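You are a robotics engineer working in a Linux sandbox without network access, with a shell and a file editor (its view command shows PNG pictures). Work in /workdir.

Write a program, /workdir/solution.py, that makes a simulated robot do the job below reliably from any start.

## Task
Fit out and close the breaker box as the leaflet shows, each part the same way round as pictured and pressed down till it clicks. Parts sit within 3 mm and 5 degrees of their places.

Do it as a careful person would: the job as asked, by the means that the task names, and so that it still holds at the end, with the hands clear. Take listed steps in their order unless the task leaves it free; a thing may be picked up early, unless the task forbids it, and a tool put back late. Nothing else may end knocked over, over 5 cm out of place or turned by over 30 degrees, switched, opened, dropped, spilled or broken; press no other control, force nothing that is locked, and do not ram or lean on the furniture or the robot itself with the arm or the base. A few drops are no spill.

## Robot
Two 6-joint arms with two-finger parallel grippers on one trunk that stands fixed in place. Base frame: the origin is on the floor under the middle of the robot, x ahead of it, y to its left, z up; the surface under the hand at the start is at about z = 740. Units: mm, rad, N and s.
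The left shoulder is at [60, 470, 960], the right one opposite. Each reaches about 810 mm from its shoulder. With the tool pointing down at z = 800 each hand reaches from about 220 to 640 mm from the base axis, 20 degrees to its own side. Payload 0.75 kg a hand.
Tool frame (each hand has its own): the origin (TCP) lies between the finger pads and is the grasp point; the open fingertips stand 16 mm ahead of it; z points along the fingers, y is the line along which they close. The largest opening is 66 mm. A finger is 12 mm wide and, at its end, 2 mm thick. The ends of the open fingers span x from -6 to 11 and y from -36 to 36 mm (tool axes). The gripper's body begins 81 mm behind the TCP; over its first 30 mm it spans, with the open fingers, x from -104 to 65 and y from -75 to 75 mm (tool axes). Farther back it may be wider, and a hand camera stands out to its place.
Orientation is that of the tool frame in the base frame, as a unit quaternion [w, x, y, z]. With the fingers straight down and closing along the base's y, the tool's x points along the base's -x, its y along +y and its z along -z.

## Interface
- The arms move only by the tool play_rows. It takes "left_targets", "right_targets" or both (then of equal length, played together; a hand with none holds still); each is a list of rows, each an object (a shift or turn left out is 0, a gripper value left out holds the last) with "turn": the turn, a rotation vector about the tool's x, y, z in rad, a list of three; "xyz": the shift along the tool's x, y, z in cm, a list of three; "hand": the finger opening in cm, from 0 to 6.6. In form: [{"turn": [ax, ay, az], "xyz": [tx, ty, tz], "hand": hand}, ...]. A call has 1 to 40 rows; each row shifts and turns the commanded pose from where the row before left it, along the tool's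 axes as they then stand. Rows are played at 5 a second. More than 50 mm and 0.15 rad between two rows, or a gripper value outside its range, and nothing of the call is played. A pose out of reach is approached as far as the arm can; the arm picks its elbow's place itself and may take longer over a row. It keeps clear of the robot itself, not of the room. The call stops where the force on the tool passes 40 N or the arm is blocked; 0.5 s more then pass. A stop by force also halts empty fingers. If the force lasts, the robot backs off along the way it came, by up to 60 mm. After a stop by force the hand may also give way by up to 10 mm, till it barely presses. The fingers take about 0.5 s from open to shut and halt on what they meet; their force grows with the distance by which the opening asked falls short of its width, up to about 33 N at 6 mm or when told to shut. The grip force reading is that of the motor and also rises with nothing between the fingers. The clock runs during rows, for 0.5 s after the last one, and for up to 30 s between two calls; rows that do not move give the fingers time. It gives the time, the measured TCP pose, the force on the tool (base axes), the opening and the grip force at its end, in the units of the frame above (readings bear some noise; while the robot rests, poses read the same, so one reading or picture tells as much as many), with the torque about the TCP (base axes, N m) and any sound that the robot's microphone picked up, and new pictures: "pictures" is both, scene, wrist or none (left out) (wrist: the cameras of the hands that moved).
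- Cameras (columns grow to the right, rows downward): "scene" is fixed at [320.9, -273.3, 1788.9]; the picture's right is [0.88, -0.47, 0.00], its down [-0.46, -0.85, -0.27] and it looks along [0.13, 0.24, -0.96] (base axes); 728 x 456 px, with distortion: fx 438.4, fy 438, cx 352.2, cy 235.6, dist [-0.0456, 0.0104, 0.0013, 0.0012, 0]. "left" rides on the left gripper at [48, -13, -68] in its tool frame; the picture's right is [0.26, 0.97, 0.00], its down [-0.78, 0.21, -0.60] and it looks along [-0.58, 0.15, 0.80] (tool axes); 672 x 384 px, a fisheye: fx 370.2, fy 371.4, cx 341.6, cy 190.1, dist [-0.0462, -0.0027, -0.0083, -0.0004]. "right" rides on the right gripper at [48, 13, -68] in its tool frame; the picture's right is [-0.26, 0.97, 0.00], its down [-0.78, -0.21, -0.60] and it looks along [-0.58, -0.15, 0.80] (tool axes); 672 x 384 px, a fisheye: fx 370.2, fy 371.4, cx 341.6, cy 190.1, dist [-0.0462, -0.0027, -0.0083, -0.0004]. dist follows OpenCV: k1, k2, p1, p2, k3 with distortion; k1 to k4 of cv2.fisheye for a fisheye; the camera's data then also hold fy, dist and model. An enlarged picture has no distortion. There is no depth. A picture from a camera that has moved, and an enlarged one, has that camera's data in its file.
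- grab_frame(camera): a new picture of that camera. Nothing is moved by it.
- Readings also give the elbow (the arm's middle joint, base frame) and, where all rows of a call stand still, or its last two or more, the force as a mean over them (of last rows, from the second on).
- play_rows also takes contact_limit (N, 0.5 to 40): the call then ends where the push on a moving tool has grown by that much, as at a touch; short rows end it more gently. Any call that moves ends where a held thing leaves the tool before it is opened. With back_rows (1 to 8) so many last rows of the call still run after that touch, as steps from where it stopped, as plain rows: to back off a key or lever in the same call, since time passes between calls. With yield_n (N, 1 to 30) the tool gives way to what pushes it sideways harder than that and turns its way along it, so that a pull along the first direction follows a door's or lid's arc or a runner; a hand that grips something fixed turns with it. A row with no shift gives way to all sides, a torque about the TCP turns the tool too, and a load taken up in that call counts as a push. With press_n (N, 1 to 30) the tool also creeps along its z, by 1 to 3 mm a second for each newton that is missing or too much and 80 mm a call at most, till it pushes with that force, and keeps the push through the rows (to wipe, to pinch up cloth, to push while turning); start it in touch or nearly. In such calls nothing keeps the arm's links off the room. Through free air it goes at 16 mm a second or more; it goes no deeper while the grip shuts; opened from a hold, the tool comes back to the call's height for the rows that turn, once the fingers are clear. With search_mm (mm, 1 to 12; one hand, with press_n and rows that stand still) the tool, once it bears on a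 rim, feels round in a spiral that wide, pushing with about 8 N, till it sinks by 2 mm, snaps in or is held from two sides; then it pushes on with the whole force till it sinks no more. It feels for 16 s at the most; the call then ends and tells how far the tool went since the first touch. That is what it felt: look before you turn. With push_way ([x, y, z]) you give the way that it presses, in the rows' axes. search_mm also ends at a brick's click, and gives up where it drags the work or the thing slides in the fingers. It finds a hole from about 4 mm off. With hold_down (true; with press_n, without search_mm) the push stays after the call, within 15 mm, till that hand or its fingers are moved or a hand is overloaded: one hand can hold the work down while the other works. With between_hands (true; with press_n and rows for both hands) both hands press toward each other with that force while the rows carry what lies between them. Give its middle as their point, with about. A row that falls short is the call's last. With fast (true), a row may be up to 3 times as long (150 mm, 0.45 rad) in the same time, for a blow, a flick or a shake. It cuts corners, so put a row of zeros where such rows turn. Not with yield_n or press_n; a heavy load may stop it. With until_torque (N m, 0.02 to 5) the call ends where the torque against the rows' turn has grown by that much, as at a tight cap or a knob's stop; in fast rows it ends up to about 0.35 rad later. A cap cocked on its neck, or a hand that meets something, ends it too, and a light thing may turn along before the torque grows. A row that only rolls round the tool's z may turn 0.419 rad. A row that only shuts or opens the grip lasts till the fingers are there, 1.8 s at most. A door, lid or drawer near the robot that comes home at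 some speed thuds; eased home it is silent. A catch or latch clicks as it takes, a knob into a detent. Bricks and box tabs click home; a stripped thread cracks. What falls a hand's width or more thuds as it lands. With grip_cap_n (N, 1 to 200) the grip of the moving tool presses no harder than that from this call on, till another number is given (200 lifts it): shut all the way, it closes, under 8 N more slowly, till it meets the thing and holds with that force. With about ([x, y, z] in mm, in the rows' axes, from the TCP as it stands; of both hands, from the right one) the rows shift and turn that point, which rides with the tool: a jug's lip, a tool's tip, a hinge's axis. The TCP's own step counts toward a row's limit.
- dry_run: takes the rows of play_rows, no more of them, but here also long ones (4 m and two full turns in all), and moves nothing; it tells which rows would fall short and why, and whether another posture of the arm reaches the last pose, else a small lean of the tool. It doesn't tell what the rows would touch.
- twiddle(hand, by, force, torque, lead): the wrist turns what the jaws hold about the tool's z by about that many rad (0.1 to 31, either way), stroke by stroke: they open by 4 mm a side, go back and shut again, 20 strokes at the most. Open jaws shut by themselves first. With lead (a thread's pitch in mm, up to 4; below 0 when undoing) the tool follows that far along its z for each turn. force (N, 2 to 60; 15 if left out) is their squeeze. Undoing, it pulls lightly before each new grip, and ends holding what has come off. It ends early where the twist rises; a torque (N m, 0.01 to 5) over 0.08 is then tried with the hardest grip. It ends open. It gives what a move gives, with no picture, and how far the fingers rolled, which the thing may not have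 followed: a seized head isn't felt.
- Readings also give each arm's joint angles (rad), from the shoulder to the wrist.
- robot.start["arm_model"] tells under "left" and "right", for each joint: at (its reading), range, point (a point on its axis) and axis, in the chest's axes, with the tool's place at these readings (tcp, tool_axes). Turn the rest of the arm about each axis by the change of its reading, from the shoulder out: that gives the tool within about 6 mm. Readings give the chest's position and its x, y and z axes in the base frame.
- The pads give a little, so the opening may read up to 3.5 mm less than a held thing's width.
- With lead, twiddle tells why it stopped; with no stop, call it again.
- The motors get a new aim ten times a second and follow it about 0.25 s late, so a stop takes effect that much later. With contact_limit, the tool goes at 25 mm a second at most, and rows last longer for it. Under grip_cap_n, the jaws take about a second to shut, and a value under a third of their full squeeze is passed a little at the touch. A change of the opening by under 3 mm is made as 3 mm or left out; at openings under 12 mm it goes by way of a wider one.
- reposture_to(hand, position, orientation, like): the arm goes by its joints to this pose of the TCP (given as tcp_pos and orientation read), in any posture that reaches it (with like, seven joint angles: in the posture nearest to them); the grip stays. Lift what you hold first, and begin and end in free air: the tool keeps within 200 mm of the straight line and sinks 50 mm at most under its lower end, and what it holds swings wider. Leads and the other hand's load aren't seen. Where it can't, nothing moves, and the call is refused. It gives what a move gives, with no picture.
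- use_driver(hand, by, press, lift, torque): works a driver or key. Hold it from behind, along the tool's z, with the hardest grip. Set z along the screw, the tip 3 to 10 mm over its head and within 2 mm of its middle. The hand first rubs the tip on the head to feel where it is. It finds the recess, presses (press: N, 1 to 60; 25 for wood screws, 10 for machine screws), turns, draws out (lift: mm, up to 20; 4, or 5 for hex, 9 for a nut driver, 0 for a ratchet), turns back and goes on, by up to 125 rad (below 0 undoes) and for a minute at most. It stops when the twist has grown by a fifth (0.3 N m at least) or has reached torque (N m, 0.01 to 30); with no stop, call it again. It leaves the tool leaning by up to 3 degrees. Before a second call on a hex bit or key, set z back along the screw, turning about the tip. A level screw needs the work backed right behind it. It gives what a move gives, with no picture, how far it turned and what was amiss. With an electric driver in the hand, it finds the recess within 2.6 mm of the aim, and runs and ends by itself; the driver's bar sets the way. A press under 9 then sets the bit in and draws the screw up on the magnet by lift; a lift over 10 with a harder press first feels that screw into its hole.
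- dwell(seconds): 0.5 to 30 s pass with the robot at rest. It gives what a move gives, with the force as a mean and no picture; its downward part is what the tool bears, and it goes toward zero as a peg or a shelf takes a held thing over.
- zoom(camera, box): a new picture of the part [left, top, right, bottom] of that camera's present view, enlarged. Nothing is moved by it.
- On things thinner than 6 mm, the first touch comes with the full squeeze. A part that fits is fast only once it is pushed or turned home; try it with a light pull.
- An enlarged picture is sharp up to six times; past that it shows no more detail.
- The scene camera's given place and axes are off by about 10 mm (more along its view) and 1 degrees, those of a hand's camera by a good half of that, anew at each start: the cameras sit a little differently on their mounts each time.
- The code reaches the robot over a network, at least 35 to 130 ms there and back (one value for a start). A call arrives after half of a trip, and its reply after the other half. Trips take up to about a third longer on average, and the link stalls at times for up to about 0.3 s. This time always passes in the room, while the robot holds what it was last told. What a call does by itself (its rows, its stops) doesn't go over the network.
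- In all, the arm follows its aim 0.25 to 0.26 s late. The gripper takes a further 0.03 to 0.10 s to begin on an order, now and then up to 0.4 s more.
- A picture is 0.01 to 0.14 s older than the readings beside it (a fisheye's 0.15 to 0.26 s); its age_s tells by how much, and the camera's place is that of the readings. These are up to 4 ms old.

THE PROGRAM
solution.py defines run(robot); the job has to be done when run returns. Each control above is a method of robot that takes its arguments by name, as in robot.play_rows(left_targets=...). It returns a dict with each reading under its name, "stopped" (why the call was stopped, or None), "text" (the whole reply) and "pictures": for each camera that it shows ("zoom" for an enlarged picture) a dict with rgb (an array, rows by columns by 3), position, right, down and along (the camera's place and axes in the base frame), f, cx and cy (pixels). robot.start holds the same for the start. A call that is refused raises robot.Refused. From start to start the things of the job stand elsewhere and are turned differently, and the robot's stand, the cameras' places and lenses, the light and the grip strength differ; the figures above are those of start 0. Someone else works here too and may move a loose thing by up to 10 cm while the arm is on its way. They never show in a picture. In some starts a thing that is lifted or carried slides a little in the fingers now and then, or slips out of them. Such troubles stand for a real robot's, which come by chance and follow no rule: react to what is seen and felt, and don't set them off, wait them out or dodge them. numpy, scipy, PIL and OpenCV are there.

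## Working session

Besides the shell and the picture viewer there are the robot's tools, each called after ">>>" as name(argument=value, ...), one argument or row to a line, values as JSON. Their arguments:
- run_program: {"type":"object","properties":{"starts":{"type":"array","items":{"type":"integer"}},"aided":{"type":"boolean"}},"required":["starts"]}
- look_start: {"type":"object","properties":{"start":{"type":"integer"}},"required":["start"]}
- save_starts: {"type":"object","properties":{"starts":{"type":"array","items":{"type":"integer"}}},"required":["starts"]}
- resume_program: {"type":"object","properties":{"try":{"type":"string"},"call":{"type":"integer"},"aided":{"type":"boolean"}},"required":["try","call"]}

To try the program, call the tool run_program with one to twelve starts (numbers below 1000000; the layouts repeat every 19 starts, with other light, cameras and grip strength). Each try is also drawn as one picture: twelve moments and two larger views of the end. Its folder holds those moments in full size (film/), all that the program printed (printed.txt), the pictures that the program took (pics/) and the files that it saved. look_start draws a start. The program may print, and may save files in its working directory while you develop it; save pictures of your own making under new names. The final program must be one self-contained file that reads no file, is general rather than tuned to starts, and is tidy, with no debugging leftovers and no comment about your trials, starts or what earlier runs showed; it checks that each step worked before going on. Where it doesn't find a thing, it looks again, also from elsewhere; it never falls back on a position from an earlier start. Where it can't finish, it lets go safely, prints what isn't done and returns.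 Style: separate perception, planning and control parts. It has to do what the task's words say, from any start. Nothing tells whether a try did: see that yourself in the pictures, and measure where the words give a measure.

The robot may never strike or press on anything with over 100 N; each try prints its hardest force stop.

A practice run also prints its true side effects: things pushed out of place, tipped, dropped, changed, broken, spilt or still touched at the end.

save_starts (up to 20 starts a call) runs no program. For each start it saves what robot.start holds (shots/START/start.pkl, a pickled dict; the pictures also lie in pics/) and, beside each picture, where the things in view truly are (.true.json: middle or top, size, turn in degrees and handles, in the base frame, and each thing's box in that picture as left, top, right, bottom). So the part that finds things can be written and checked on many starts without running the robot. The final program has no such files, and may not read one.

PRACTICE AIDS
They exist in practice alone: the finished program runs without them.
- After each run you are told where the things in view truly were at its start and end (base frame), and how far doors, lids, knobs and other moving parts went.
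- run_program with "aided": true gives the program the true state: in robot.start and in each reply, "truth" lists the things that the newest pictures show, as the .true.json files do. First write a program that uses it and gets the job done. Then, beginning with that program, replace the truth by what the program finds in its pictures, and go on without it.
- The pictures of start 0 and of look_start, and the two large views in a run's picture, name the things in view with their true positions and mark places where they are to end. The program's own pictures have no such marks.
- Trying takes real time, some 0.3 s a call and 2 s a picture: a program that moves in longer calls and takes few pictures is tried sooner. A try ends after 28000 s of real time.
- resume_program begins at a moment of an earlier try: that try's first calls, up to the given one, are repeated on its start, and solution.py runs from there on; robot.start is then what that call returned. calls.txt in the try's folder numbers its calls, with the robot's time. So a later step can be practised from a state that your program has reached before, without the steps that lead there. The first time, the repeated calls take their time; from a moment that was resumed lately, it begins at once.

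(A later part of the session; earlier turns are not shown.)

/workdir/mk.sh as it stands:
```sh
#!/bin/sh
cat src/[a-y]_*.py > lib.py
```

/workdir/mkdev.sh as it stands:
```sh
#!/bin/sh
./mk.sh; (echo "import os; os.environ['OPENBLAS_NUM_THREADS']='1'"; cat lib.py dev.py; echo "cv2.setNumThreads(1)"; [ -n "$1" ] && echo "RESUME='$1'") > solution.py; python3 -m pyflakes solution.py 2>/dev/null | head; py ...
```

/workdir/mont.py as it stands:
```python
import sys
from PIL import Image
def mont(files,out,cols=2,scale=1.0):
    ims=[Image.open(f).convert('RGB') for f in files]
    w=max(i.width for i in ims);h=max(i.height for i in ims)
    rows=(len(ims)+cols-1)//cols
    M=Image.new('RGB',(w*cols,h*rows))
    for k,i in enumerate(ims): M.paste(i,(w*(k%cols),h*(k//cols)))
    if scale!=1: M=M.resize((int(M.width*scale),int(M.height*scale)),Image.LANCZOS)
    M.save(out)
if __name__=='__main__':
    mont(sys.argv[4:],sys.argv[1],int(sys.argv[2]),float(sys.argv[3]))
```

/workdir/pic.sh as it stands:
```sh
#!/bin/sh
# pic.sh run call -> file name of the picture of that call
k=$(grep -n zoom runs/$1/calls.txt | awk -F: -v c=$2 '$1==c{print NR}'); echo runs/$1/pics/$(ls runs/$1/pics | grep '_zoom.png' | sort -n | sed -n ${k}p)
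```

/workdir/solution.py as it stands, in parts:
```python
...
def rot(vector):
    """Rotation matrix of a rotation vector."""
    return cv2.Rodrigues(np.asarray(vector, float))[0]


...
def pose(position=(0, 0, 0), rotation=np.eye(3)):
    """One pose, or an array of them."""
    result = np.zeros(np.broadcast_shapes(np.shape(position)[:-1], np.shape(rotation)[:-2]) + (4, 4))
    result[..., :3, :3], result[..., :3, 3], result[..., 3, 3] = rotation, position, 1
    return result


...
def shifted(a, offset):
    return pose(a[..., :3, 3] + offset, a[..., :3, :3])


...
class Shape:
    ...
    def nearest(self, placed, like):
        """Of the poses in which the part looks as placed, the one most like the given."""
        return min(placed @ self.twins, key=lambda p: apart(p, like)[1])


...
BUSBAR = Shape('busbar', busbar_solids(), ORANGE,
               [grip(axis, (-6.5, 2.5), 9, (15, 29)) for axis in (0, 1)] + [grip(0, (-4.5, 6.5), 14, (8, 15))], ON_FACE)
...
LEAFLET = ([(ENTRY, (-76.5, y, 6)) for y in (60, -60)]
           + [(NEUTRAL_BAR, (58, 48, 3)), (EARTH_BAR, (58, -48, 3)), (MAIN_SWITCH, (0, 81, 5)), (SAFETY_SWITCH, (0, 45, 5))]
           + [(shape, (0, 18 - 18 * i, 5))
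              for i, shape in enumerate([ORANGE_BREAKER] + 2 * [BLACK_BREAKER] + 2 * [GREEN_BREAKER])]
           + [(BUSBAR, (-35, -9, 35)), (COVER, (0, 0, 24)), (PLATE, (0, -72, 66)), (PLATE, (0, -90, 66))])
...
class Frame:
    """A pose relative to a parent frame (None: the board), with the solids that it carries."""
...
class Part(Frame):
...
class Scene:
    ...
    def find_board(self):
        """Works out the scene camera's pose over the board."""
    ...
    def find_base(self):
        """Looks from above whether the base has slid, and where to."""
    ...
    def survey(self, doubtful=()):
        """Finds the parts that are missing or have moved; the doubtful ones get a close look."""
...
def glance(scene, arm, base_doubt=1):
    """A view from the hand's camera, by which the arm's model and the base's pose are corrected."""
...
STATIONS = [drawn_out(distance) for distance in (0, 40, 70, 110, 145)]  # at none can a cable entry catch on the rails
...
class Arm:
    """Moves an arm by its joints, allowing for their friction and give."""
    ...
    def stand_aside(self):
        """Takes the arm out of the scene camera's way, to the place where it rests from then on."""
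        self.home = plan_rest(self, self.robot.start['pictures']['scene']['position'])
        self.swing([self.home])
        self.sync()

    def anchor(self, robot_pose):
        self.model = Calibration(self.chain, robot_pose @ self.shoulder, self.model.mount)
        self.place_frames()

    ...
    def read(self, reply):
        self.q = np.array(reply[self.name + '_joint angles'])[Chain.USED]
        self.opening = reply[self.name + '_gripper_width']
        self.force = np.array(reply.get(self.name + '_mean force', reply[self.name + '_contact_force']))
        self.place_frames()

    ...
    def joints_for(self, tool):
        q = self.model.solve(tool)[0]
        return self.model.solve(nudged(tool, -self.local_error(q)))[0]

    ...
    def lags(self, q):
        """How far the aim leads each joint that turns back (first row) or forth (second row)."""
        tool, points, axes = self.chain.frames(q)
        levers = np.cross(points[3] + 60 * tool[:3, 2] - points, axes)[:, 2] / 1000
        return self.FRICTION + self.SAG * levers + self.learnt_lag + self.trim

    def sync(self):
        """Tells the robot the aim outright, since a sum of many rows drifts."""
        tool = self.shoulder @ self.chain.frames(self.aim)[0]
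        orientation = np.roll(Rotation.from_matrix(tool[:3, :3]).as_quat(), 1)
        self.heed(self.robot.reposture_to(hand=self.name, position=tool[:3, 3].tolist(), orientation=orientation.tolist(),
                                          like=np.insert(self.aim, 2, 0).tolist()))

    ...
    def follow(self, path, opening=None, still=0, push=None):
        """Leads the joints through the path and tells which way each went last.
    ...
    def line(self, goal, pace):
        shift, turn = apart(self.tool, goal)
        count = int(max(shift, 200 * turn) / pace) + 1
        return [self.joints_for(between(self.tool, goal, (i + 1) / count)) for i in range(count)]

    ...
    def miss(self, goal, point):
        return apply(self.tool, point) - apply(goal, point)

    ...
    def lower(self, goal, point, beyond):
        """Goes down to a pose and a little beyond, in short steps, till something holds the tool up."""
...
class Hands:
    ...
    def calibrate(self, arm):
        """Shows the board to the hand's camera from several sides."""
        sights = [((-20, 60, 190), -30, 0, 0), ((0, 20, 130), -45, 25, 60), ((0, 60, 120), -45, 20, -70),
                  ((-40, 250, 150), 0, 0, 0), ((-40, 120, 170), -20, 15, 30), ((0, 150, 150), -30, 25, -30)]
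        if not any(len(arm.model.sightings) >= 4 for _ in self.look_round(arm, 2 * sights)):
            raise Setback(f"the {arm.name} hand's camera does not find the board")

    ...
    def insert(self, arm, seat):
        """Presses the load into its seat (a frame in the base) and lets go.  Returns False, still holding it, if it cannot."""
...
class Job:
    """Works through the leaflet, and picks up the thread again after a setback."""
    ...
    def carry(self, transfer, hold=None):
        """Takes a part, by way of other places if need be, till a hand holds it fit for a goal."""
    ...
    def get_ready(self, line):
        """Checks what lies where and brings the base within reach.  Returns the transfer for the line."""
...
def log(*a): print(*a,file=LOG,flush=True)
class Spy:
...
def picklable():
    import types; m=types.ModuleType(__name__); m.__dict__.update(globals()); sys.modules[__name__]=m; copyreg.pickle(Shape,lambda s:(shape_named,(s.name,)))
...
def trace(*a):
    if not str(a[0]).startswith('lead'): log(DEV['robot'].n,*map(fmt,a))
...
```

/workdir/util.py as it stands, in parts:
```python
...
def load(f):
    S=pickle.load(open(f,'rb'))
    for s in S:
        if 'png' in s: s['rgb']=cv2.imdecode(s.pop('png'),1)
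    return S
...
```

View /workdir/tmp/m.png

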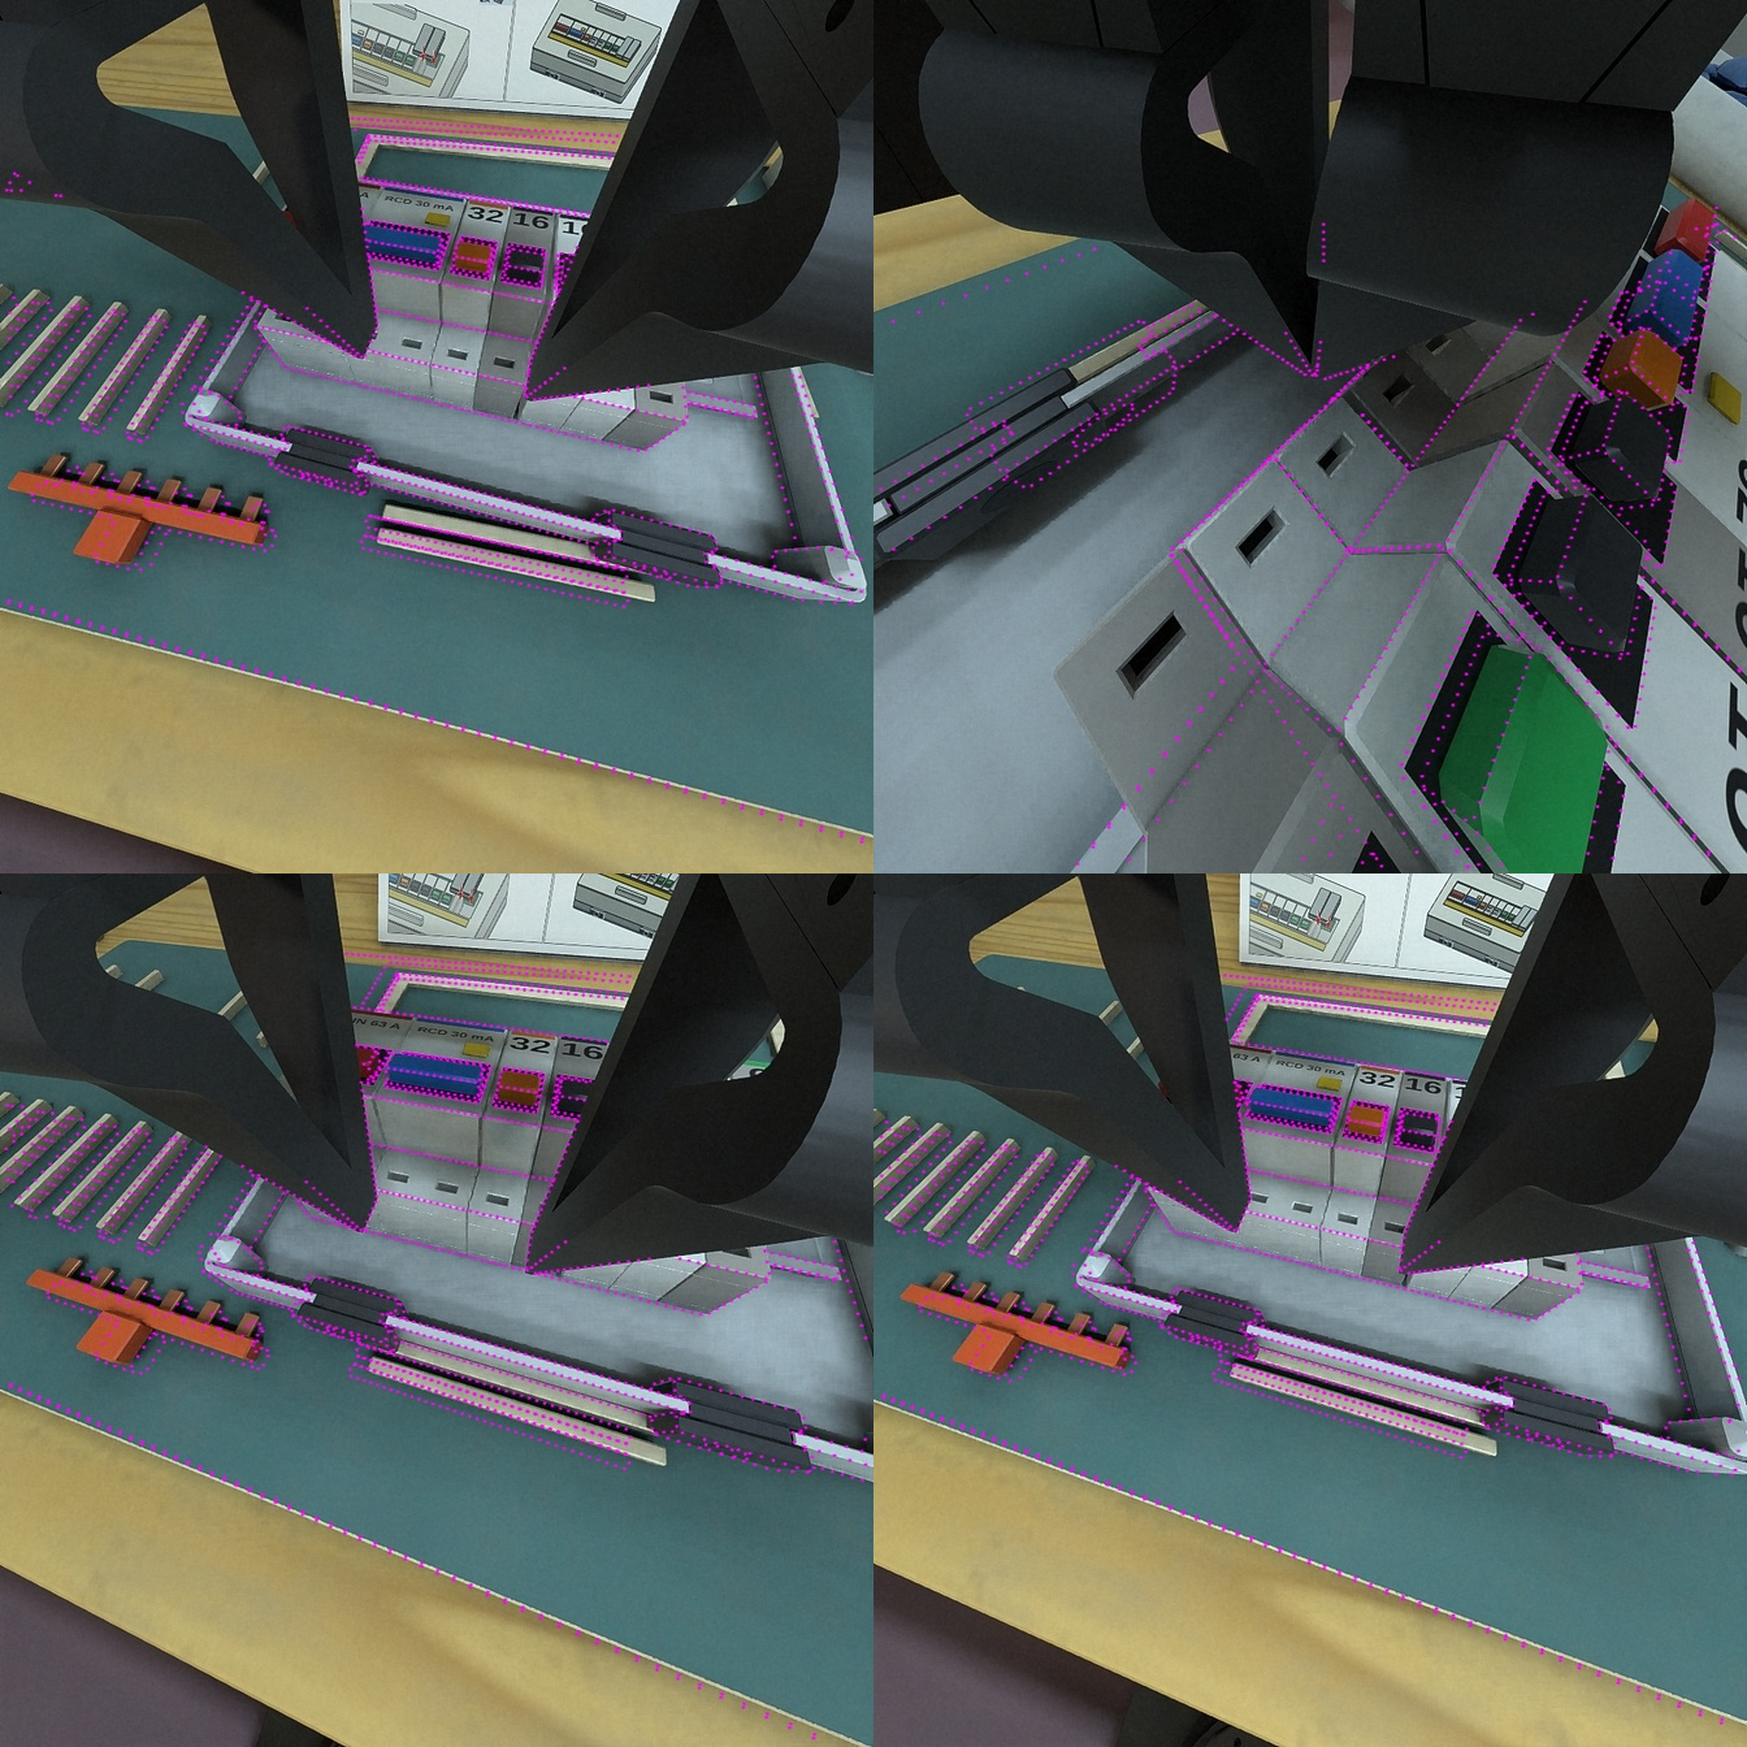

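```bash
cd /workdir && awk '$1>1268 && $1<1700' runs/046_start191/calls.txt | awk '{d=$2-t; t=$2; k=substr($4,1,1); if(k=="z") printf "[%s] ", $1; else printf "%s%.1f ", k=="r"?"r":"", d} END{print ""}' | fold -w 220; python3 tmp/ins.py "switch|breaker" 042 043 044 045 | awk '{n=gsub(/w/,"w",$6); c[n]++} END{for(k in c) print k,c[k]}'; python3 tmp/ins.py "switch|breaker" 028 029 042 043 044 045 | grep -E "w[0-9]+.*w[0-9]" | cut -c1-200
```

```text
1796.1 4.7 r0.8 0.7 [1273] 2.0 0.7 0.9 0.7 1.5 1.6 0.7 [1281] 9.1 2.1 r0.8 0.7 [1286] 1.3 1.1 0.8 [1290] 1.3 0.8 0.7 0.8 0.7 0.8 0.7 2.6 2.5 2.6 2.6 2.5 0.8 0.9 [1305] 1.1 [1307] 1.5 0.7 [1310] 1.3 0.8 0.7 0.8 0.8 0.7 2.
6 2.5 2.6 2.5 2.6 0.7 1.0 [1324] 1.1 [1326] 1.4 0.7 [1329] 1.3 0.7 0.8 0.7 0.8 0.7 2.6 2.5 2.6 2.6 2.5 0.7 1.0 [1343] 1.2 [1345] 1.5 0.7 0.8 [1349] 1.4 0.7 0.8 0.7 0.8 0.7 2.6 2.6 2.5 2.6 2.5 0.8 0.9 [1363] 1.1 [1365] 1.
4 1.4 0.7 [1369] 9.4 1.1 r0.8 0.7 [1374] 1.1 0.7 0.8 0.7 0.8 0.7 0.8 0.7 0.8 0.7 0.8 1.5 1.0 8.6 2.5 r0.8 [1391] [1392] [1393] [1394] [1395] [1396] [1397] [1398] [1399] [1400] [1401] [1402] 8.9 5.0 r0.9 0.8 [1407] 1.9 0.
9 0.7 0.8 1.5 1.8 0.8 [1415] 9.0 0.7 r0.8 0.7 [1420] 1.3 0.9 1.1 0.8 0.7 [1426] 1.3 0.7 0.8 0.7 0.8 0.7 2.6 2.5 2.6 2.6 2.6 0.7 1.0 [1440] 1.1 [1442] 1.3 0.8 [1445] 1.3 0.9 0.8 0.7 0.8 0.8 0.7 2.6 2.5 2.6 2.6 2.6 0.7 1.0
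 [1460] 1.1 [1462] 1.5 0.8 0.7 [1466] 1.3 0.7 0.8 0.7 0.8 0.7 2.6 2.6 2.6 2.5 2.6 0.9 1.0 0.9 1.0 0.9 1.0 0.9 0.8 1.1 [1487] 1.0 [1489] 1.5 0.8 0.7 [1493] 1.4 0.8 0.8 0.8 0.7 0.9 0.7 0.8 0.7 0.8 0.9 1.0 0.9 1.0 0.9 1.1 0
.9 1.0 1.5 1.0 1.8 6.6 r0.7 0.8 [1518] 1.0 0.7 0.8 0.7 0.8 0.7 0.8 0.7 1.0 0.9 1.0 0.9 1.0 0.9 1.0 0.7 1.6 1.0 0.7 [1538] 1.0 0.7 0.9 0.8 0.7 0.8 0.8 0.8 0.9 0.9 1.0 0.9 1.0 0.9 1.1 0.8 2.1 1.1 5.3 r0.8 0.7 [1560] 1.0 0.
7 0.9 0.8 0.7 0.8 1.0 0.9 1.0 0.9 1.0 0.9 1.0 0.9 1.0 1.2 2.2 r0.7 0.8 [1580] 1.2 0.8 0.7 0.8 0.7 1.0 0.7 0.8 0.7 1.0 0.9 0.9 1.0 1.1 1.0 1.2 0.8 1.1 1.0 5.6 r0.7 0.8 [1603] 1.0 0.9 0.8 0.7 0.8 0.7 0.8 0.7 1.0 0.9 1.0 0.
9 1.0 0.9 1.0 0.9 1.0 1.2 3.4 r0.7 0.8 [1625] 1.0 0.8 0.7 0.8 0.7 0.8 0.9 0.9 1.0 1.0 0.9 1.0 0.9 1.0 2.3 0.8 1.5 1.0 8.6 3.4 r0.7 [1647] [1648] [1649] [1650] [1651] [1652] [1653] [1654] [1655] [1656] [1657] [1658] 9.2 5
.2 r0.7 0.8 [1663] 2.3 0.7 0.8 0.7 0.8 1.5 1.6 0.7 1.4 1.0 8.6 5.5 r0.8 [1677] [1678] [1679] [1680] [1681] [1682] [1683] [1684] [1685] [1686] [1687] [1688] 9.9 4.1 r0.8 0.7 [1693] 1.7 0.8 4.0 0.9 1.7 1.0 
0 139
1 90
2 8
3 5
4 3
028/101 409 ora l 551 LL(1.5,-1.4,9)w9w3w2pp*18[-0.9,-0.9,1.3]
028/101 447 bla l 540 LL(1.4,-1.1,5)w6w2p*14[0.5,-0.1,0.2]o*
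028/101 564 gre l 548 LL(-0.7,-2.4,3)w4w2ppppp*30[0.5,-0.2,1.2]oT(2.7,-0.9,0)p*13[-1.0,-0.1,-1.9]
028/105 421 ora l 546 LL(0.6,-1.9,5)w3w2pp*18[-1.4,-0.5,0.4]
028/108 742 gre l 538 LL(-0.0,-1.8,4)w4w1pppppo*30[-1.1,0.7,0.5]*
028/108 782 gre l 543 LL(3.4,-2.2,5)w3w2pp*18[-1.1,-0.4,0.7]
028/112 739 bla l 554 LL(0.3,-1.4,3)w3w2pp*18[-1.1,0.0,1.4]o*
028/112 926 gre l 572 LL(-0.9,-2.5,3)w3w1ppppp*30[-1.5,-1.4,-0.1]o*
028/114 589 bla l 562 LL(-0.4,-4.8,4)w4w3w3ppppppL(-0.5,-3.4,8)w8w7w7w6w6w5L(1.0,-2.2,8)w6w3pppppppL(1.0,-3.8,9)w8w9w7w5(-1.2,-2.1,0)ppppppppSB
028/120 418 ora l 550 LL(0.8,-1.9,10)w10w6(0.0,-0.7,2)ppp*22[-0.1,0.1,0.6]
029/115 491 mai l 532 LL(-0.9,-1.8,3)w3w3w4w3pppp*26[-2.4,-0.5,0.6]
029/115 674 bla l 569 LL(-0.7,-3.4,11)w11w12w11w9w6w5L(-2.2,-4.4,8)w5(0.5,-1.3,2)pop*18[0.3,0.1,-1.3]pppT(1.7,-0.6,-2)ppppppp(2.7,0.5,-1)pppppppT(1.9,-0.4,-1)pppppppT(1.2,-0.1,-2)pppppppT(1.4,-0.5,-3)
029/122 873 bla l 550 LL(-1.0,-5.7,13)w13w12w2p*14[-2.9,-2.3,0.8]
029/123 835 ora l 568 LL(1.1,-1.1,7)w7w6w4w2ppppppL(0.2,-1.6,3)w2pp*18[0.0,0.2,1.3]
029/129 537 bla l 557 LL(0.9,-0.8,2)w3ow3ppp*22[-0.1,-0.4,1.9]
029/129 604 bla l 543 LL(-0.7,-4.7,8)w8w7w6w6w6w6L(-0.5,-4.1,6)w7w5ow1p*14[-2.3,-2.3,0.4]opppp*T(1.4,-2.0,-1)ppppppp(1.0,-1.7,-2)ppppppp(3.5,-0.4,-1)pp*17[-0.8,-0.3,-1.2]
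029/129 795 gre r 541 LL(0.9,0.6,4)w3w4w4w4w4*w1
029/130 862 ora l 559 LL(0.2,-1.6,3)w3w2ppp*22[0.2,1.1,0.8]
029/130 900 bla l 571 LL(1.8,-2.9,5)w6w6w5w2p*14[-0.9,0.6,1.3]
029/130 966 bla l 554 LL(-0.5,-4.7,12)w13w2p*14[-2.0,0.7,0.8]
029/130 1038 gre l 559 LL(1.5,-4.0,4)w4w1ppp*22[-1.3,1.5,-0.0]
042/1078 432 mai r 542 LL(1.1,-0.2,3)w4w4w3pp*18[1.3,-1.4,1.2]
042/1161 377 mai l 541 LL(0.9,-1.7,2)w4w3w4w3pp*18[1.0,-0.3,1.4]
043/164 1329 gre r 534 LL(3.9,-0.9,5)w5w1pp*18[0.8,-1.6,-0.7]
043/166 421 mai r 541 LL(-0.0,0.0,3)w4w4w3pp*18[-0.3,-0.8,1.5]
043/166 488 saf r 527 LL(0.3,0.3,3)w3w3w2ppp*22[0.8,-0.9,1.4]
043/170 684 bla l 548 LL(-0.2,-2.2,4)w3w4w2pppp*26[-3.4,-2.0,1.9]o*
043/170 725 gre l 562 LL(-0.3,-1.2,3)w5w3w2ppppo*26[-1.4,-0.7,1.7]*30[-1.7,0.1,0.8]
044/172 644 ora l 563 LL(-0.0,-1.3,3)w4w2ppppp*30[0.5,0.5,1.2]oT(0.4,-1.0,-2)ppppppp(1.6,-1.2,-2)pppppppT(1.1,-1.2,-1)pppp*25[-1.2,-1.0,-1.7]o*T(1.6,-1.2,-1)pppppppT(0.7,-0.3,-4)pppppppT(1.1,-0.2,-3)p
044/173 411 saf r 526 LL(1.1,-0.2,3)w3w2pp*18[1.5,-0.8,1.4]
044/173 609 bla r 544 LL(2.7,-2.1,6)w5w2p*14[0.3,-3.2,0.4]
044/176 419 mai l 538 LL(1.2,-2.5,4)w4w4w4w3ppp*22[-1.8,0.3,3.2]
044/176 695 bla r 546 LL(0.7,-0.8,3)w4w4w3w3ppp*22[1.1,-1.3,2.4]
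044/178 227 mai l 539 LL(1.0,-2.2,7)w4w3pp*18[-0.9,0.1,0.3]
045/1106 481 bla l 545 LL(3.3,-2.1,6)w3w2ppp*22[0.0,-0.9,0.6]
045/1106 600 gre l 550 LL(0.2,-1.3,2)w3w3pppppp*
045/183 587 mai l 550 LL(0.4,-0.8,3)w4w2ppp*22[-0.6,0.6,1.1]
```

```bash
cd /workdir && python3 mont.py tmp/m.png 3 0.9 $(for c in 1493 1518 1538 1625 1663 1693; do ./pic.sh 046_start191 $c; done)
```

```text
(no output)
```

View /workdir/tmp/m.png

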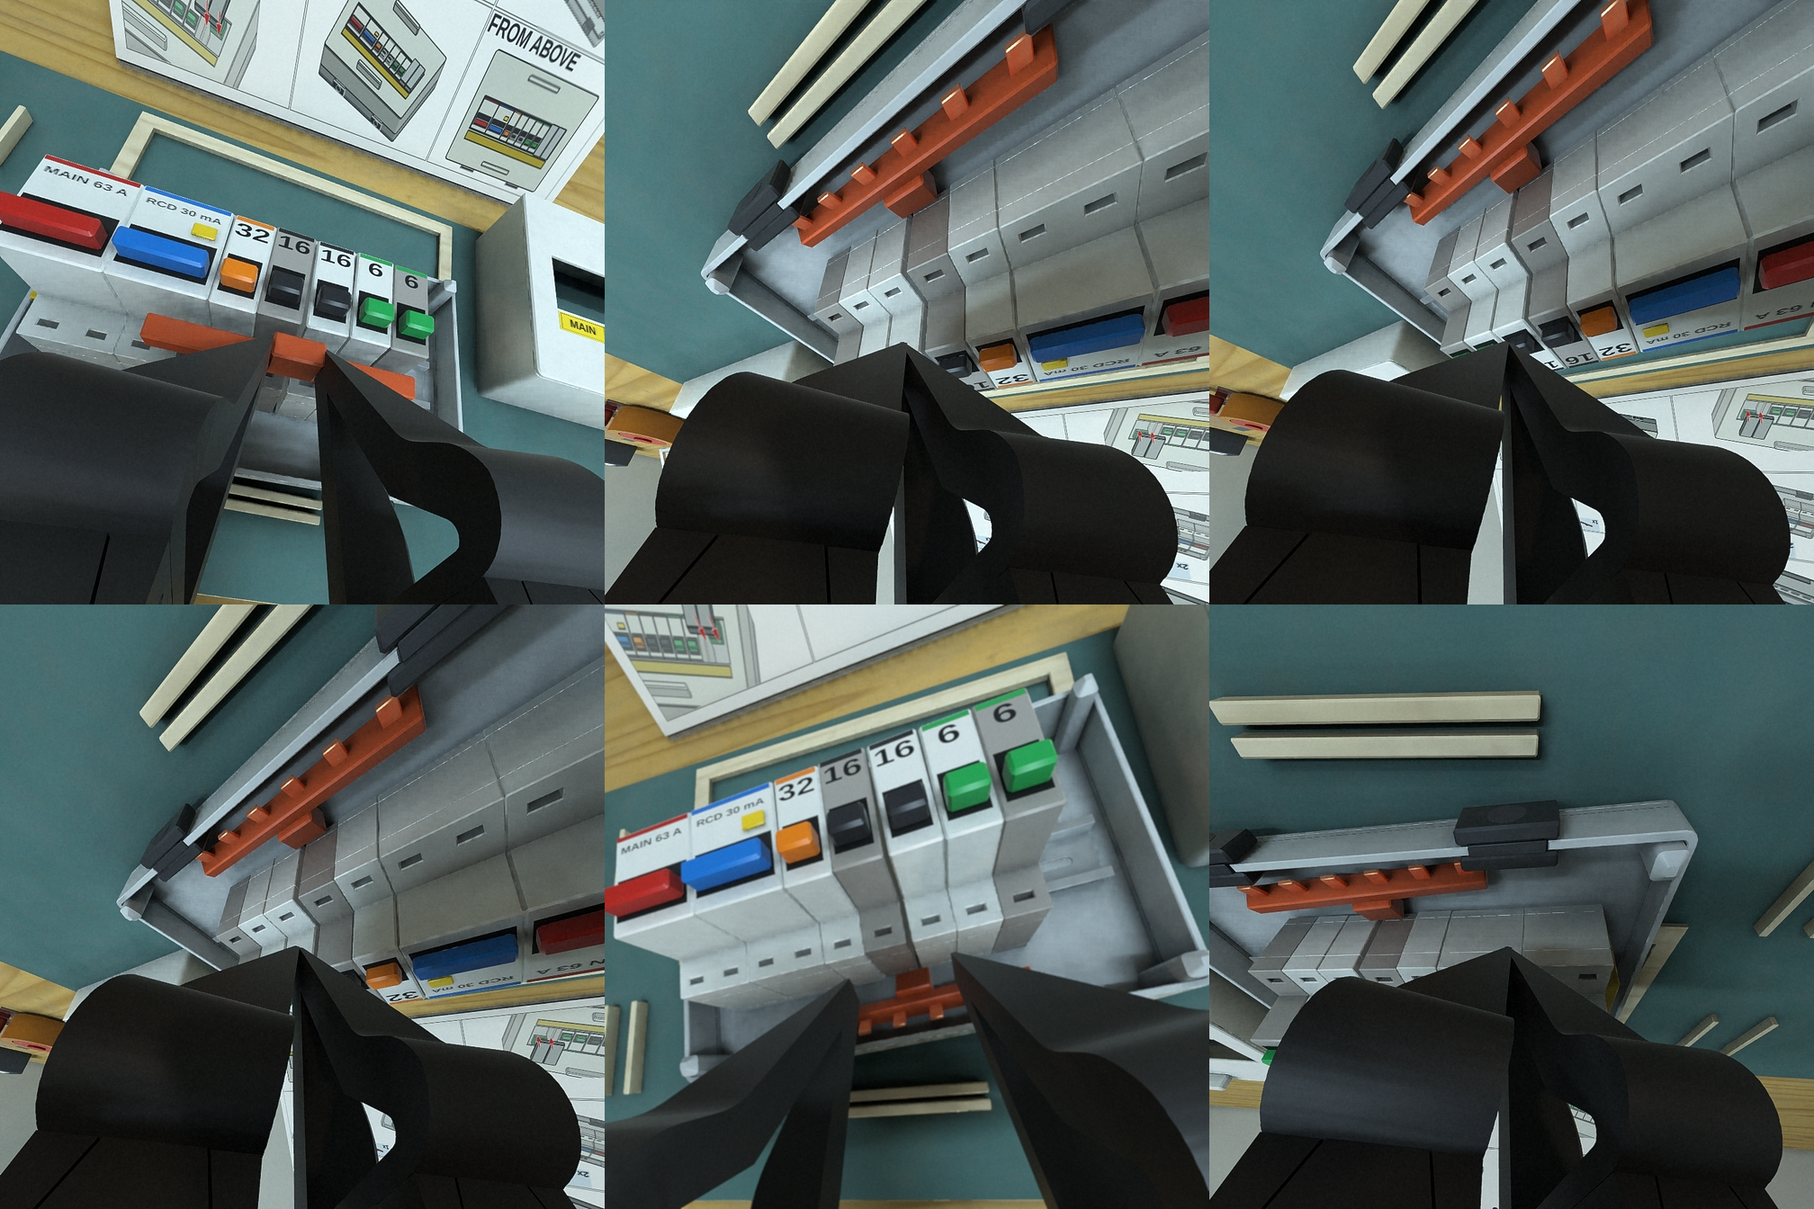

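```bash
cd /workdir && cat > tmp/hook191.py <<'E'

def row_truth(R):
    T=sorted([t for t in R.truth or [] if 'lever' in t['name'] or 'busbar' in t['name']],key=lambda t:-t['centre'][1])
    log('ROW',[(list(t['centre']),t['yaw'],t['tilt']) for t in T])
def setup191(robot,n=11,station=2):
        R=DEV['robot']=Spy(robot); now=robot.start
        R.start=pickle.load(open('/workdir/shots/191/start.pkl','rb')); R.b=np.array([540,20,748.])
        job=Job(R); sc,H=job.scene,job.hands
        arms=[Arm(R,n) for n in ('left','right')]
        r=R.dwell(seconds=0.5)
        for a in arms:
            a.read(r); a.aim=a.q+a.lags(a.q).mean(0); a.sync(); a.stand_aside()
        sc.parts=[]
        log([sc.find_board() for _ in range(2)])
        sc.parts=[sc.base]
        sc.base.local=STATIONS[station]
        for shape,place in LEAFLET[:n]:
            p=Part(shape,pose(place)); p.parent=sc.base; sc.parts.append(p)
        sc.find_base(); log(sc.find_board())
        for a in arms: a.anchor(sc.robot_pose)
        sc.arms+=arms; sc.find_base(); sc.survey()
        for a in arms: H.calibrate(a)
        arms[0].clicks=n
        job.open_lines={l:STATIONS[station] for l in LEAFLET[n:]}
        return job
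E
cat > tmp/exp191.py <<'E'
def work_in(self, goal, point):
    self.lower(goal, point, 2)
    for radius, force in ((0, 6), (1.5, 6), (2.5, 7), (3.5, 8), (1.5, 10), (3, 11))+(((2,15),(3,18),(3,22),(4,25)) if self.load.tries>0 else ()):
        height = self.miss(goal, point)[2]
        if height < (1.5 if radius else 1) or self.clicks+sum(a.clicks for a in DEV['job'].scene.arms if a is not self)>11:
            break
        offsets = [radius * rot(Z * a)[0] for a in np.arange(9 if radius else 0) * np.pi / 4] + [0 * X]
        self.follow([self.joints_for(shifted(goal, o + (height - 1) * Z)) for o in offsets], push=(-force * Z, point))
        trace('  wiggle', radius, self.miss(goal, point), self.force, self.opening)
        if force in (8,11,18,25):
            H=DEV['job'].hands; v=glance(H.scene,self); trace('in contact',v); row_truth(self.robot)
    return self.miss(goal, point)[2] < 2.5
def run(robot):
    picklable()
    try:
        job=setup191(robot); line=LEAFLET[11]
        tr=job.get_ready(line); arm,goal=job.carry(tr)
        trace('=====',job,'held')
        Arm.work_in=work_in
        log('RESULT',job.hands.insert(arm, Frame(BUSBAR.nearest(pose(line[1]), goal), job.scene.base)))
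    except Exception: log(traceback.format_exc()); print('CRASH')
    log('END',TIMES)
E
./mkdev.sh && cat tmp/hook191.py tmp/exp191.py >> solution.py
```

```text
(no output)
```

>>> resume_program(
  try="046_start191",
  call=1090,
  aided=true,
)

```text
start 191: the program ran to its end; ended at 1857 s after 236 calls; force stops 3, the hardest at 48 N; side effects: dist comb is still touched; picture: runs/049_start191/film.png
truly, at the start (base frame, mm): neutral bar middle [480.0, -185.0, 763.0], turned -90.0 degrees; earth bar middle [480.0, -280.0, 763.0], turned -90.0 degrees; cable entry middle [418.0, -165.0, 757.0], turned -90.0 degrees; cable entry middle [375.0, -41.0, 753.0], turned -163.0 degrees; red-lever main switch middle [615.0, 365.0, 783.0], turned -90.0 degrees; blue-lever safety switch middle [667.0, 286.0, 766.0], turned 29.0 degrees; orange-lever breaker middle [475.0, 300.0, 783.0], turned -90.0 degrees; black-lever breaker middle [475.0, 400.0, 783.0], turned -90.0 degrees; black-lever breaker middle [475.0, 250.0, 783.0], turned -90.0 degrees; green-lever breaker middle [475.0, 350.0, 783.0], turned -90.0 degrees; green-lever breaker middle [475.0, 200.0, 783.0], turned -90.0 degrees; comb busbar middle [428.0, 20.0, 763.0], turned -90.0 degrees; front cover middle [610.0, -260.0, 778.0], turned -90.0 degrees; blanking plate middle [367.0, -291.0, 746.0], turned 173.0 degrees; blanking plate middle [401.0, -365.0, 754.0], turned 41.0 degrees; breaker box board middle [540.0, 20.0, 748.0], turned -90.0 degrees
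truly, at the end (base frame, mm): neutral bar middle [598.0, 67.0, 770.0], turned -88.0 degrees; earth bar middle [601.0, -29.0, 770.0], turned -88.0 degrees; cable entry middle [463.0, 74.0, 767.0], turned -88.0 degrees; cable entry middle [467.0, -46.0, 767.0], turned 92.0 degrees; red-lever main switch middle [539.0, 98.0, 793.0], turned -88.0 degrees; blue-lever safety switch middle [540.0, 62.0, 793.0], turned -88.0 degrees; orange-lever breaker middle [541.0, 35.0, 794.0], turned -89.0 degrees; black-lever breaker middle [542.0, -1.0, 794.0], turned -87.0 degrees; black-lever breaker middle [542.0, 18.0, 794.0], turned -89.0 degrees; green-lever breaker middle [543.0, -19.0, 794.0], turned -88.0 degrees; green-lever breaker middle [543.0, -37.0, 794.0], turned -88.0 degrees; comb busbar middle [495.0, 4.0, 859.0], turned -88.0 degrees; front cover middle [611.0, -260.0, 778.0], turned -90.0 degrees; blanking plate middle [367.0, -291.0, 746.0], turned 173.0 degrees; blanking plate middle [402.0, -365.0, 754.0], turned 41.0 degrees; breaker box base middle [541.0, 17.0, 771.0], turned -88.0 degrees
truly, parts that move: brown carton left bottom flap turns from 90 (shut) to 0 (open) degrees: 0 at the start, 0 to 0 on the way, 0 at the end
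```

```bash
cd /workdir && grep -vE "stray|fingers|  fit|held |way round" runs/049_start191/log.txt | awk '/lower/{l=$0; next} {if(l!="")print l; l=""; print}' | sed -e 's/\.0//g' | cut -c1-250 | tail -150
```

```text
[0.4835589408629268, 0.4827453480682162]
16   base? 0.39 0.48 [-7.3  9.   0.8] <base [-22.   9.  23.] t0> v16
0.5521603323530571
21   base? 0.52 0.48 [-0.1 -0.1  0. ] <base [-22.   9.  23.] t0> v21
33 survey v33 <cover [  69. -280.   31.] t0/0 err [-0.8  0.2  0.7] dy-0> <busbar [-125.  147.    7.] t92/90 err [-1.3 -0.6  0.5]> <blankin [-140. -384.    6.] t0/0 err [-0.9  0.6 -0.1] dy0> <blankin [-174. -311.   -2.] t0/0 err [-0.9 -0.  -0.1] dy-0>
37 glance left 0.55 1270 [ 8.4  8.5 -4.2] base [-21.7   8.9   4.4] [-0.3  0.2 -3.7]
40 glance left 0.55 907 [ 1.1  0.8 -0.2] base [-21.8   9.5   4.4] [-0.3  0.2 -3.5]
43 glance left 0.52 1338 [-0.2  0.1  0.1] base [-22.    9.3   4.5] [-0.2  0.3 -3.5]
46 glance left 0.59 833 [-0.3 -0.5  0.7] base [-22.    8.9   4.5] [-0.2  0.3 -3.6]
49 travel left [-0.3 -0.6  0.6] reach 372.33
53 glance right 0.46 989 [10.5  7.5 -5.4] base [-22.    8.9   4.5] [-0.2  0.3 -3.5]
56 glance right 0.44 1470 [-0.2  1.1  1.7] base [-21.8   9.    4.5] [-0.2  0.3 -3.5]
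59 glance right 0.44 1367 [-0.3  0.9  0.6] base [-22.1   9.4   4.5] [-0.2  0.4 -3.5]
62 glance right 0.57 303 [ 0.  -0.1 -0.2] base [-22.2   8.7   4.5] [-0.2  0.3 -3.3]
64   base? 0.51 0.47 [-0.2  0.3  0. ] <base [-22.   9.  23.] t0/0 err [-0.3  0.1  0.4] dy-1> v64
67 travel right [-0.1  1.5  1.2] reach 3725
70 travel left [ 0.4  0.3 -0.2] reach 531.88
72 glance left 0.34 646 [-1.3 -0.6 -1.5] base [-22.6   9.2   4.5] [-0.1  0.4 -3.7]
76   lower 00 [0.2 0.3 1.2] [0.4 0.3 1.2]
76 at grasp [0.2 0.3 1.2] [0.4 0.3 1.2]
77 gripped 30 2.70 [ 0.7 -0.   1.3]
78   haul [0. 0. 0.] [-1.1  1.7 -2.4] [-13.9  12.7   1.8] 2.70
79   haul [ 0.6 -1.   1.4] [ 0.2  0.  -1.6] [ 6.1 -6.  -8. ] 2.70
80   haul [ 0.6 -1.   1.4] [ 0.7 -0.1 -0.3] [ 14.3 -12.4  -7. ] 2.70
85 glance left 0.37 802 [ 0.1  0.4 -0.6] base [-12.7   1.9   4. ] [0.2 1.5 1.2]
85   dragged <base [-12.   2.  23.] t2/0 err [-0.3 -0.2 -0.1] dy0> v85
86   base? 0.47 0.47 [ 0.7 -0.5  0.1] <base [-12.   1.  23.] t0/0 err [ 0.  -0.6 -0.1] dy0> v86
88 travel left [-2.2  0.5 -1.4] reach 381.77
90 glance left 0.49 552 [-0.1  1.7 -0.4] base [-11.5   1.4   4. ] [0.1 0.2 1.1]
90   lying <busbar [-125.  147.    7.] t92/90 err [-1.4 -0.6  0.8]> v90 left 180 0.67
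94   lower 00 [-0.6  0.2  0.3] [-1.4  1.1  4.6]
94 at grasp [-0.6  0.2  0.3] [-1.4  1.1  4.6]
95 gripped 180 16.80 [-1.1 -0.5  0.1]
96   lifted 30 [ 0.4  0.8 29.4]
98 glance left 0.46 477 [-0.1 -0.7  0.9] base [-11.3   1.3   4. ] [0.1 0.2 1.1]
98   carrying <busbar [-125.  148.   37.] t90/90 err [-0.4 -0.4  1.1]> v98
98   shift in hand [ 1.2  0.1  0.3 -0.3 -1.2 -0. ]
98 put True [-46.7  -8.3  39.1] [-0.  0.  1.]
98 ===== t=1709 real=121 cpu=14 mem=241 held
101 travel left [-1.4 -0.6  0.3] reach 532.61
103 glance left 0.54 1194 [-0.6 -0.4 -1.4] base [-12.    1.6   4.1] [-0.   0.3  1.1]
103   carrying <busbar [-48.  -9.  91.] t3/1 err [-0.8 -0.4  0.8] dy-0> v103
104 lined up [-0.6  0.2 -0.9]
107 glance left 0.51 1305 [-0.5 -0.5 -0.8] base [-12.    1.8   4.1] [-0.1  0.4  1.1]
107   carrying <busbar [-47.  -8.  65.] t3/2 err [-0.6 -0.6 -0.9] dy-0> v107
110 lined up [ 0.   0.3 -0.2]
115   lower -20 [ 0.2 -1.5  5.8] [-8.8 12.2 10.9]
116   wiggle 0 [-0.1 -1.8  6.2] [-5.   8.2  8.9] 16.80
117   wiggle 1.50 [-1.4 -0.5  5.7] [  7.3 -12.1  -2.4] 16.80
118   wiggle 2.50 [-1.9 -1.1  5.7] [  8.9 -11.9  -0.1] 16.80
119   wiggle 3.50 [-2.5 -0.9  4.8] [  7.4 -12.5   0.4] 16.80
120 glance left 0.50 1373 [0.7 0.  0.6] base [-12.8   1.9   4.1] [-0.1  0.4  1. ]
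120 in contact v120
ROW [([526, 103, 794], -89, 0), ([527, 68, 794], -89, 0), ([527, 40, 794], -90, 0), ([528, 23, 794], -89, 0), ([492, 12, 809], -88, 1), ([528, 4, 794], -88, 0), ([528, -14, 794], -89, 0), ([529, -32, 794], -89, 0)]
121   wiggle 1.50 [-2.5 -0.9  5.7] [  9.1 -11.8   2.4] 16.80
122   wiggle 3 [-2.  -0.3  5.3] [  8.5 -14.2   2.9] 16.80
123 glance left 0.49 1379 [ 0.1  0.  -0.3] base [-13.5   2.2   4.2] [-0.1  0.3  0.8]
123 in contact v123
ROW [([526, 104, 794], -89, 0), ([526, 68, 794], -89, 0), ([526, 41, 794], -90, 0), ([527, 23, 794], -90, 0), ([492, 13, 809], -88, 2), ([527, 4, 794], -88, 0), ([528, -14, 794], -89, 0), ([528, -32, 794], -89, 0)]
124   wiggle 2 [-2.7 -0.5  4.6] [  8.2 -13.2   6.4] 16.80
125   wiggle 3 [-4.8 -0.4  3.3] [  6.2 -10.8   8.7] 16.80
126 glance left 0.48 1366 [-0.5 -0.1 -0.2] base [-13.1   2.2   4.2] [-0.   0.3  0.9]
126 in contact v126
ROW [([526, 103, 794], -89, 0), ([527, 68, 794], -89, 0), ([527, 40, 794], -90, 0), ([528, 23, 794], -89, 0), ([490, 12, 809], -88, 6), ([528, 4, 794], -88, 0), ([528, -14, 794], -89, 0), ([528, -32, 794], -89, 0)]
127   wiggle 3 [-7.3 -1.5  1.6] [ 2.7 -8.4 13.9] 16.80
128   wiggle 4 [-21.8   3.2 -32.4] [  4.5 -13.7  -0.3] 16.80
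129 glance left 0.33 1235 [-1.   0.2 -0.8] base [-11.7   1.7   4.2] [0.  0.4 1.8]
129 in contact v129
ROW [([529, 101, 793], -89, 0), ([530, 66, 793], -89, 0), ([530, 38, 794], -89, 0), ([531, 21, 793], -89, 0), ([481, 15, 793], -89, 106), ([531, 2, 793], -88, 0), ([532, -16, 794], -88, 0), ([532, -34, 793], -88, 0)]
130   press 100 [-10.4  -2.7 -42.4] [-7.5  5.4 11.9] 16.80
131   press 140 [ -9.3  -3.8 -46.2] [-7.5  2.7 18.5] 16.80
132   press 180 [ -9.   -4.9 -49.4] [-4.4 -0.6 22.5] 16.80
133   press 220 [ -8.5  -4.7 -49.2] [-5.5  2.3 27.6] 16.80
134   press 260 [ -8.4  -5.2 -49.5] [-2.8 -5.3 32.7] 16.80
135   press 300 [ -8.4  -5.2 -49.5] [-3.3 -0.8 36.2] 16.80
139   base? 0.40 0.45 [ 6.6 -2.7 -0.2] <base [-4. -1. 23.] t2/2 err [-0.3  0.   0.9] dy-0> v139
141 glance left 0.42 1231 [0.2 0.3 0.7] base [-5.8 -0.9  3.9] [-0.2  2.4  1.5]
141   carrying <busbar [-49. -12.  67.] t1/153 err [  1.6  -0.4 -28.6]> v141
145 glance left 0.44 1319 [-0.5 -0.3 -0.1] base [-5.7 -0.7  3.9] [-0.1  2.6  1.5]
145   carrying <busbar [-38. -12.  69.] t3/150 err [  1.   -0.7 -28.6]> v145
147 lined up [ 0.3 -0.1 -1.1]
151   lower -20 [ 0.1  0.3 -2.1] [-5.7 10.1  0.9]
152   press 100 [ -5.5   2.7 -18.3] [ 0.8 -4.3  4.2] 16.80
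153   press 140 [ -5.3   1.3 -19.1] [-9.   6.4 22.9] 16.80
154   press 180 [ -5.1   1.6 -19.5] [-7.9  3.7 27.6] 16.80
155   press 220 [ -5.    1.1 -19.6] [-11.1  10.   30.2] 16.80
156   press 260 [ -4.9   1.  -19.6] [-11.9  13.1  34.5] 16.80
   !! 157 ['stopped in row 2 (left hand): the force on the tool passed its limit at 46 N (the readings are from after the stop); the commanded pose is now the measured one'] stopped in row 2 (left hand): the force on the tool passed its limit at 46 N
161   base? 0.45 0.42 [ 1.4 -0.3 -0. ] <base [-4. -1. 23.] t2/2 err [-0.5  0.   0.8] dy-1> v161
163 glance left 0.43 1223 [-0.1  0.3  0. ] base [-5.  -0.8  3.9] [-0.2  2.6  1.5]
163   carrying <busbar [-40. -17.  82.] t3/149 err [  0.7  -0.8 -29. ]> v163
170 glance left 0.42 1294 [ 0.1 -0.2  0. ] base [-4.9 -0.7  3.9] [-0.1  2.6  1.5]
170   carrying <busbar [-36. -13.  75.] t3/149 err [  0.3  -0.1 -28.8]> v170
178 lined up [ 1.2 -0.7  2.8]
184   lower -20 [ 0.8 -1.8 -0.8] [ 3.9 -8.1 -0.3]
185   press 100 [ -5.9   3.2 -16.6] [-0.4  2.   2.3] 16.80
186   press 140 [ -5.    3.1 -17.8] [-12.4  11.   22.4] 16.80
187   press 180 [ -4.1   3.4 -18.2] [-9.3  5.8 26.8] 16.80
188   press 220 [ -4.3   2.9 -18.5] [-9.2  6.6 29.8] 16.80
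189   press 260 [ -5.    1.7 -18. ] [-7.6  2.5 31.6] 16.80
190   press 300 [ -4.2   1.4 -17.5] [-6.7  2.8 35.6] 16.80
   !! 191 ['stopped in row 2 (left hand): the force on the tool passed its limit at 48 N (the readings are from after the stop); the commanded pose is now the measured one'] stopped in row 2 (left hand): the force on the tool passed its limit at 48 N
194 glance left 0.39 1380 [-0.1  0.4  0.4] base [-4.  -0.5  3.8] [-0.1  2.6  1.5]
194   carrying <busbar [-41.  -8.  37.] t3/149 err [  0.   -0.4 -28.9]> v194
194   seated? [ -3.7   2.  -17.9  -1.2   0.3   1.4]
197   base? 0.46 0.43 [ 0.9 -0.7 -0. ] <base [-2. -1. 23.] t3/2 err [-0.3 -0.1  0.7] dy-1> v197
199 glance left 0.42 1237 [-0.6 -0.2 -0.4] base [-3.8 -0.8  3.9] [-0.1  2.6  1.5]
199   carrying <busbar [-39. -13.  84.] t4/150 err [  0.5  -1.  -28.1]> v199
206 glance left 0.44 1291 [ 0.3 -0.2  0. ] base [-3.8 -0.6  3.9] [-0.1  2.7  1.5]
206   carrying <busbar [-37. -12.  71.] t3/150 err [ -0.1   0.2 -28.9]> v206
214 lined up [ 1.2 -1.5  4.3]
216   lower 11.10 [ 1.8 -1.4 16. ] [-6.2  9.7  2.7]
217   wiggle 0 [-0.9 -0.7 16.3] [  9.3 -16.2  -6. ] 16.80
218   wiggle 1.50 [-1.2  2.1 15.5] [  9.7 -13.9  -5.8] 16.80
219   wiggle 2.50 [-0.4  2.5 12.5] [  7.9 -11.4  -7. ] 16.80
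220   wiggle 3.50 [-2.6  1.8  7.3] [  8.9 -13.7  -6.3] 16.80
221 glance left 0.44 1438 [ 0.5  2.5 -4.1] base [-4.3 -0.9  4. ] [-0.1  2.6  1.4]
221 in contact v221
ROW [([537, 100, 793], -88, 2), ([538, 65, 793], -88, 2), ([538, 37, 793], -89, 2), ([539, 20, 793], -89, 2), ([500, 12, 839], -87, 149), ([540, 1, 793], -87, 2), ([540, -17, 793], -88, 2), ([541, -35, 793], -88, 2)]
222   wiggle 1.50 [-3.6  4.7 -6.3] [ 5.8 -8.7 -6.9] 16.80
223   press 100 [ -5.6   1.4 -20.3] [-4.2  6.   3.4] 16.80
224   press 140 [-10.    1.1 -38.7] [-2.   2.3  2.6] 16.80
225   press 180 [ -9.6  -1.1 -49.6] [-3.8 -2.4 15.1] 16.80
226   press 220 [ -8.5  -3.5 -49.6] [-6.3  3.1 26.8] 16.80
227   press 260 [ -8.3  -3.5 -50.1] [-9.3 11.8 29.4] 16.80
   !! 228 ['stopped in row 2 (left hand): the force on the tool passed its limit at 40 N (the readings are from after the stop); the commanded pose is now the measured one'] stopped in row 2 (left hand): the force on the tool passed its limit at 40 N
231 glance left 0.28 1045 [-0.5  0.6  0.5] base [-2.9 -1.6  4. ] [-0.1  2.5  1.4]
231   carrying <busbar [-44. -13.   8.] t3/154 err [  2.1   1.  -30.1]> v231
231   seated? [ -6.5  -1.4 -47.3  -1.    0.3  -0.8]
234   base? 0.34 0.42 [ 3.9 -2.  -0.1] <base [ 1. -3. 23.] t0/0 err [ 0.1 -0.5 -0.2] dy-0> v234
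236 glance left 0.47 1264 [-0.1 -0.1 -0. ] base [ 0.6 -2.8  4.1] [-0.2  0.5  1.7]
236   carrying <busbar [-43. -17.  81.] t4/154 err [  2.1  -1.  -29.6]> v236
RESULT False
END {'dwell': array([1. , 0.6]), 'reposture_to': array([9. , 4.5]), 'play_rows': array([165. , 274.2]), 'zoom': array([61. , 34.1])}
```

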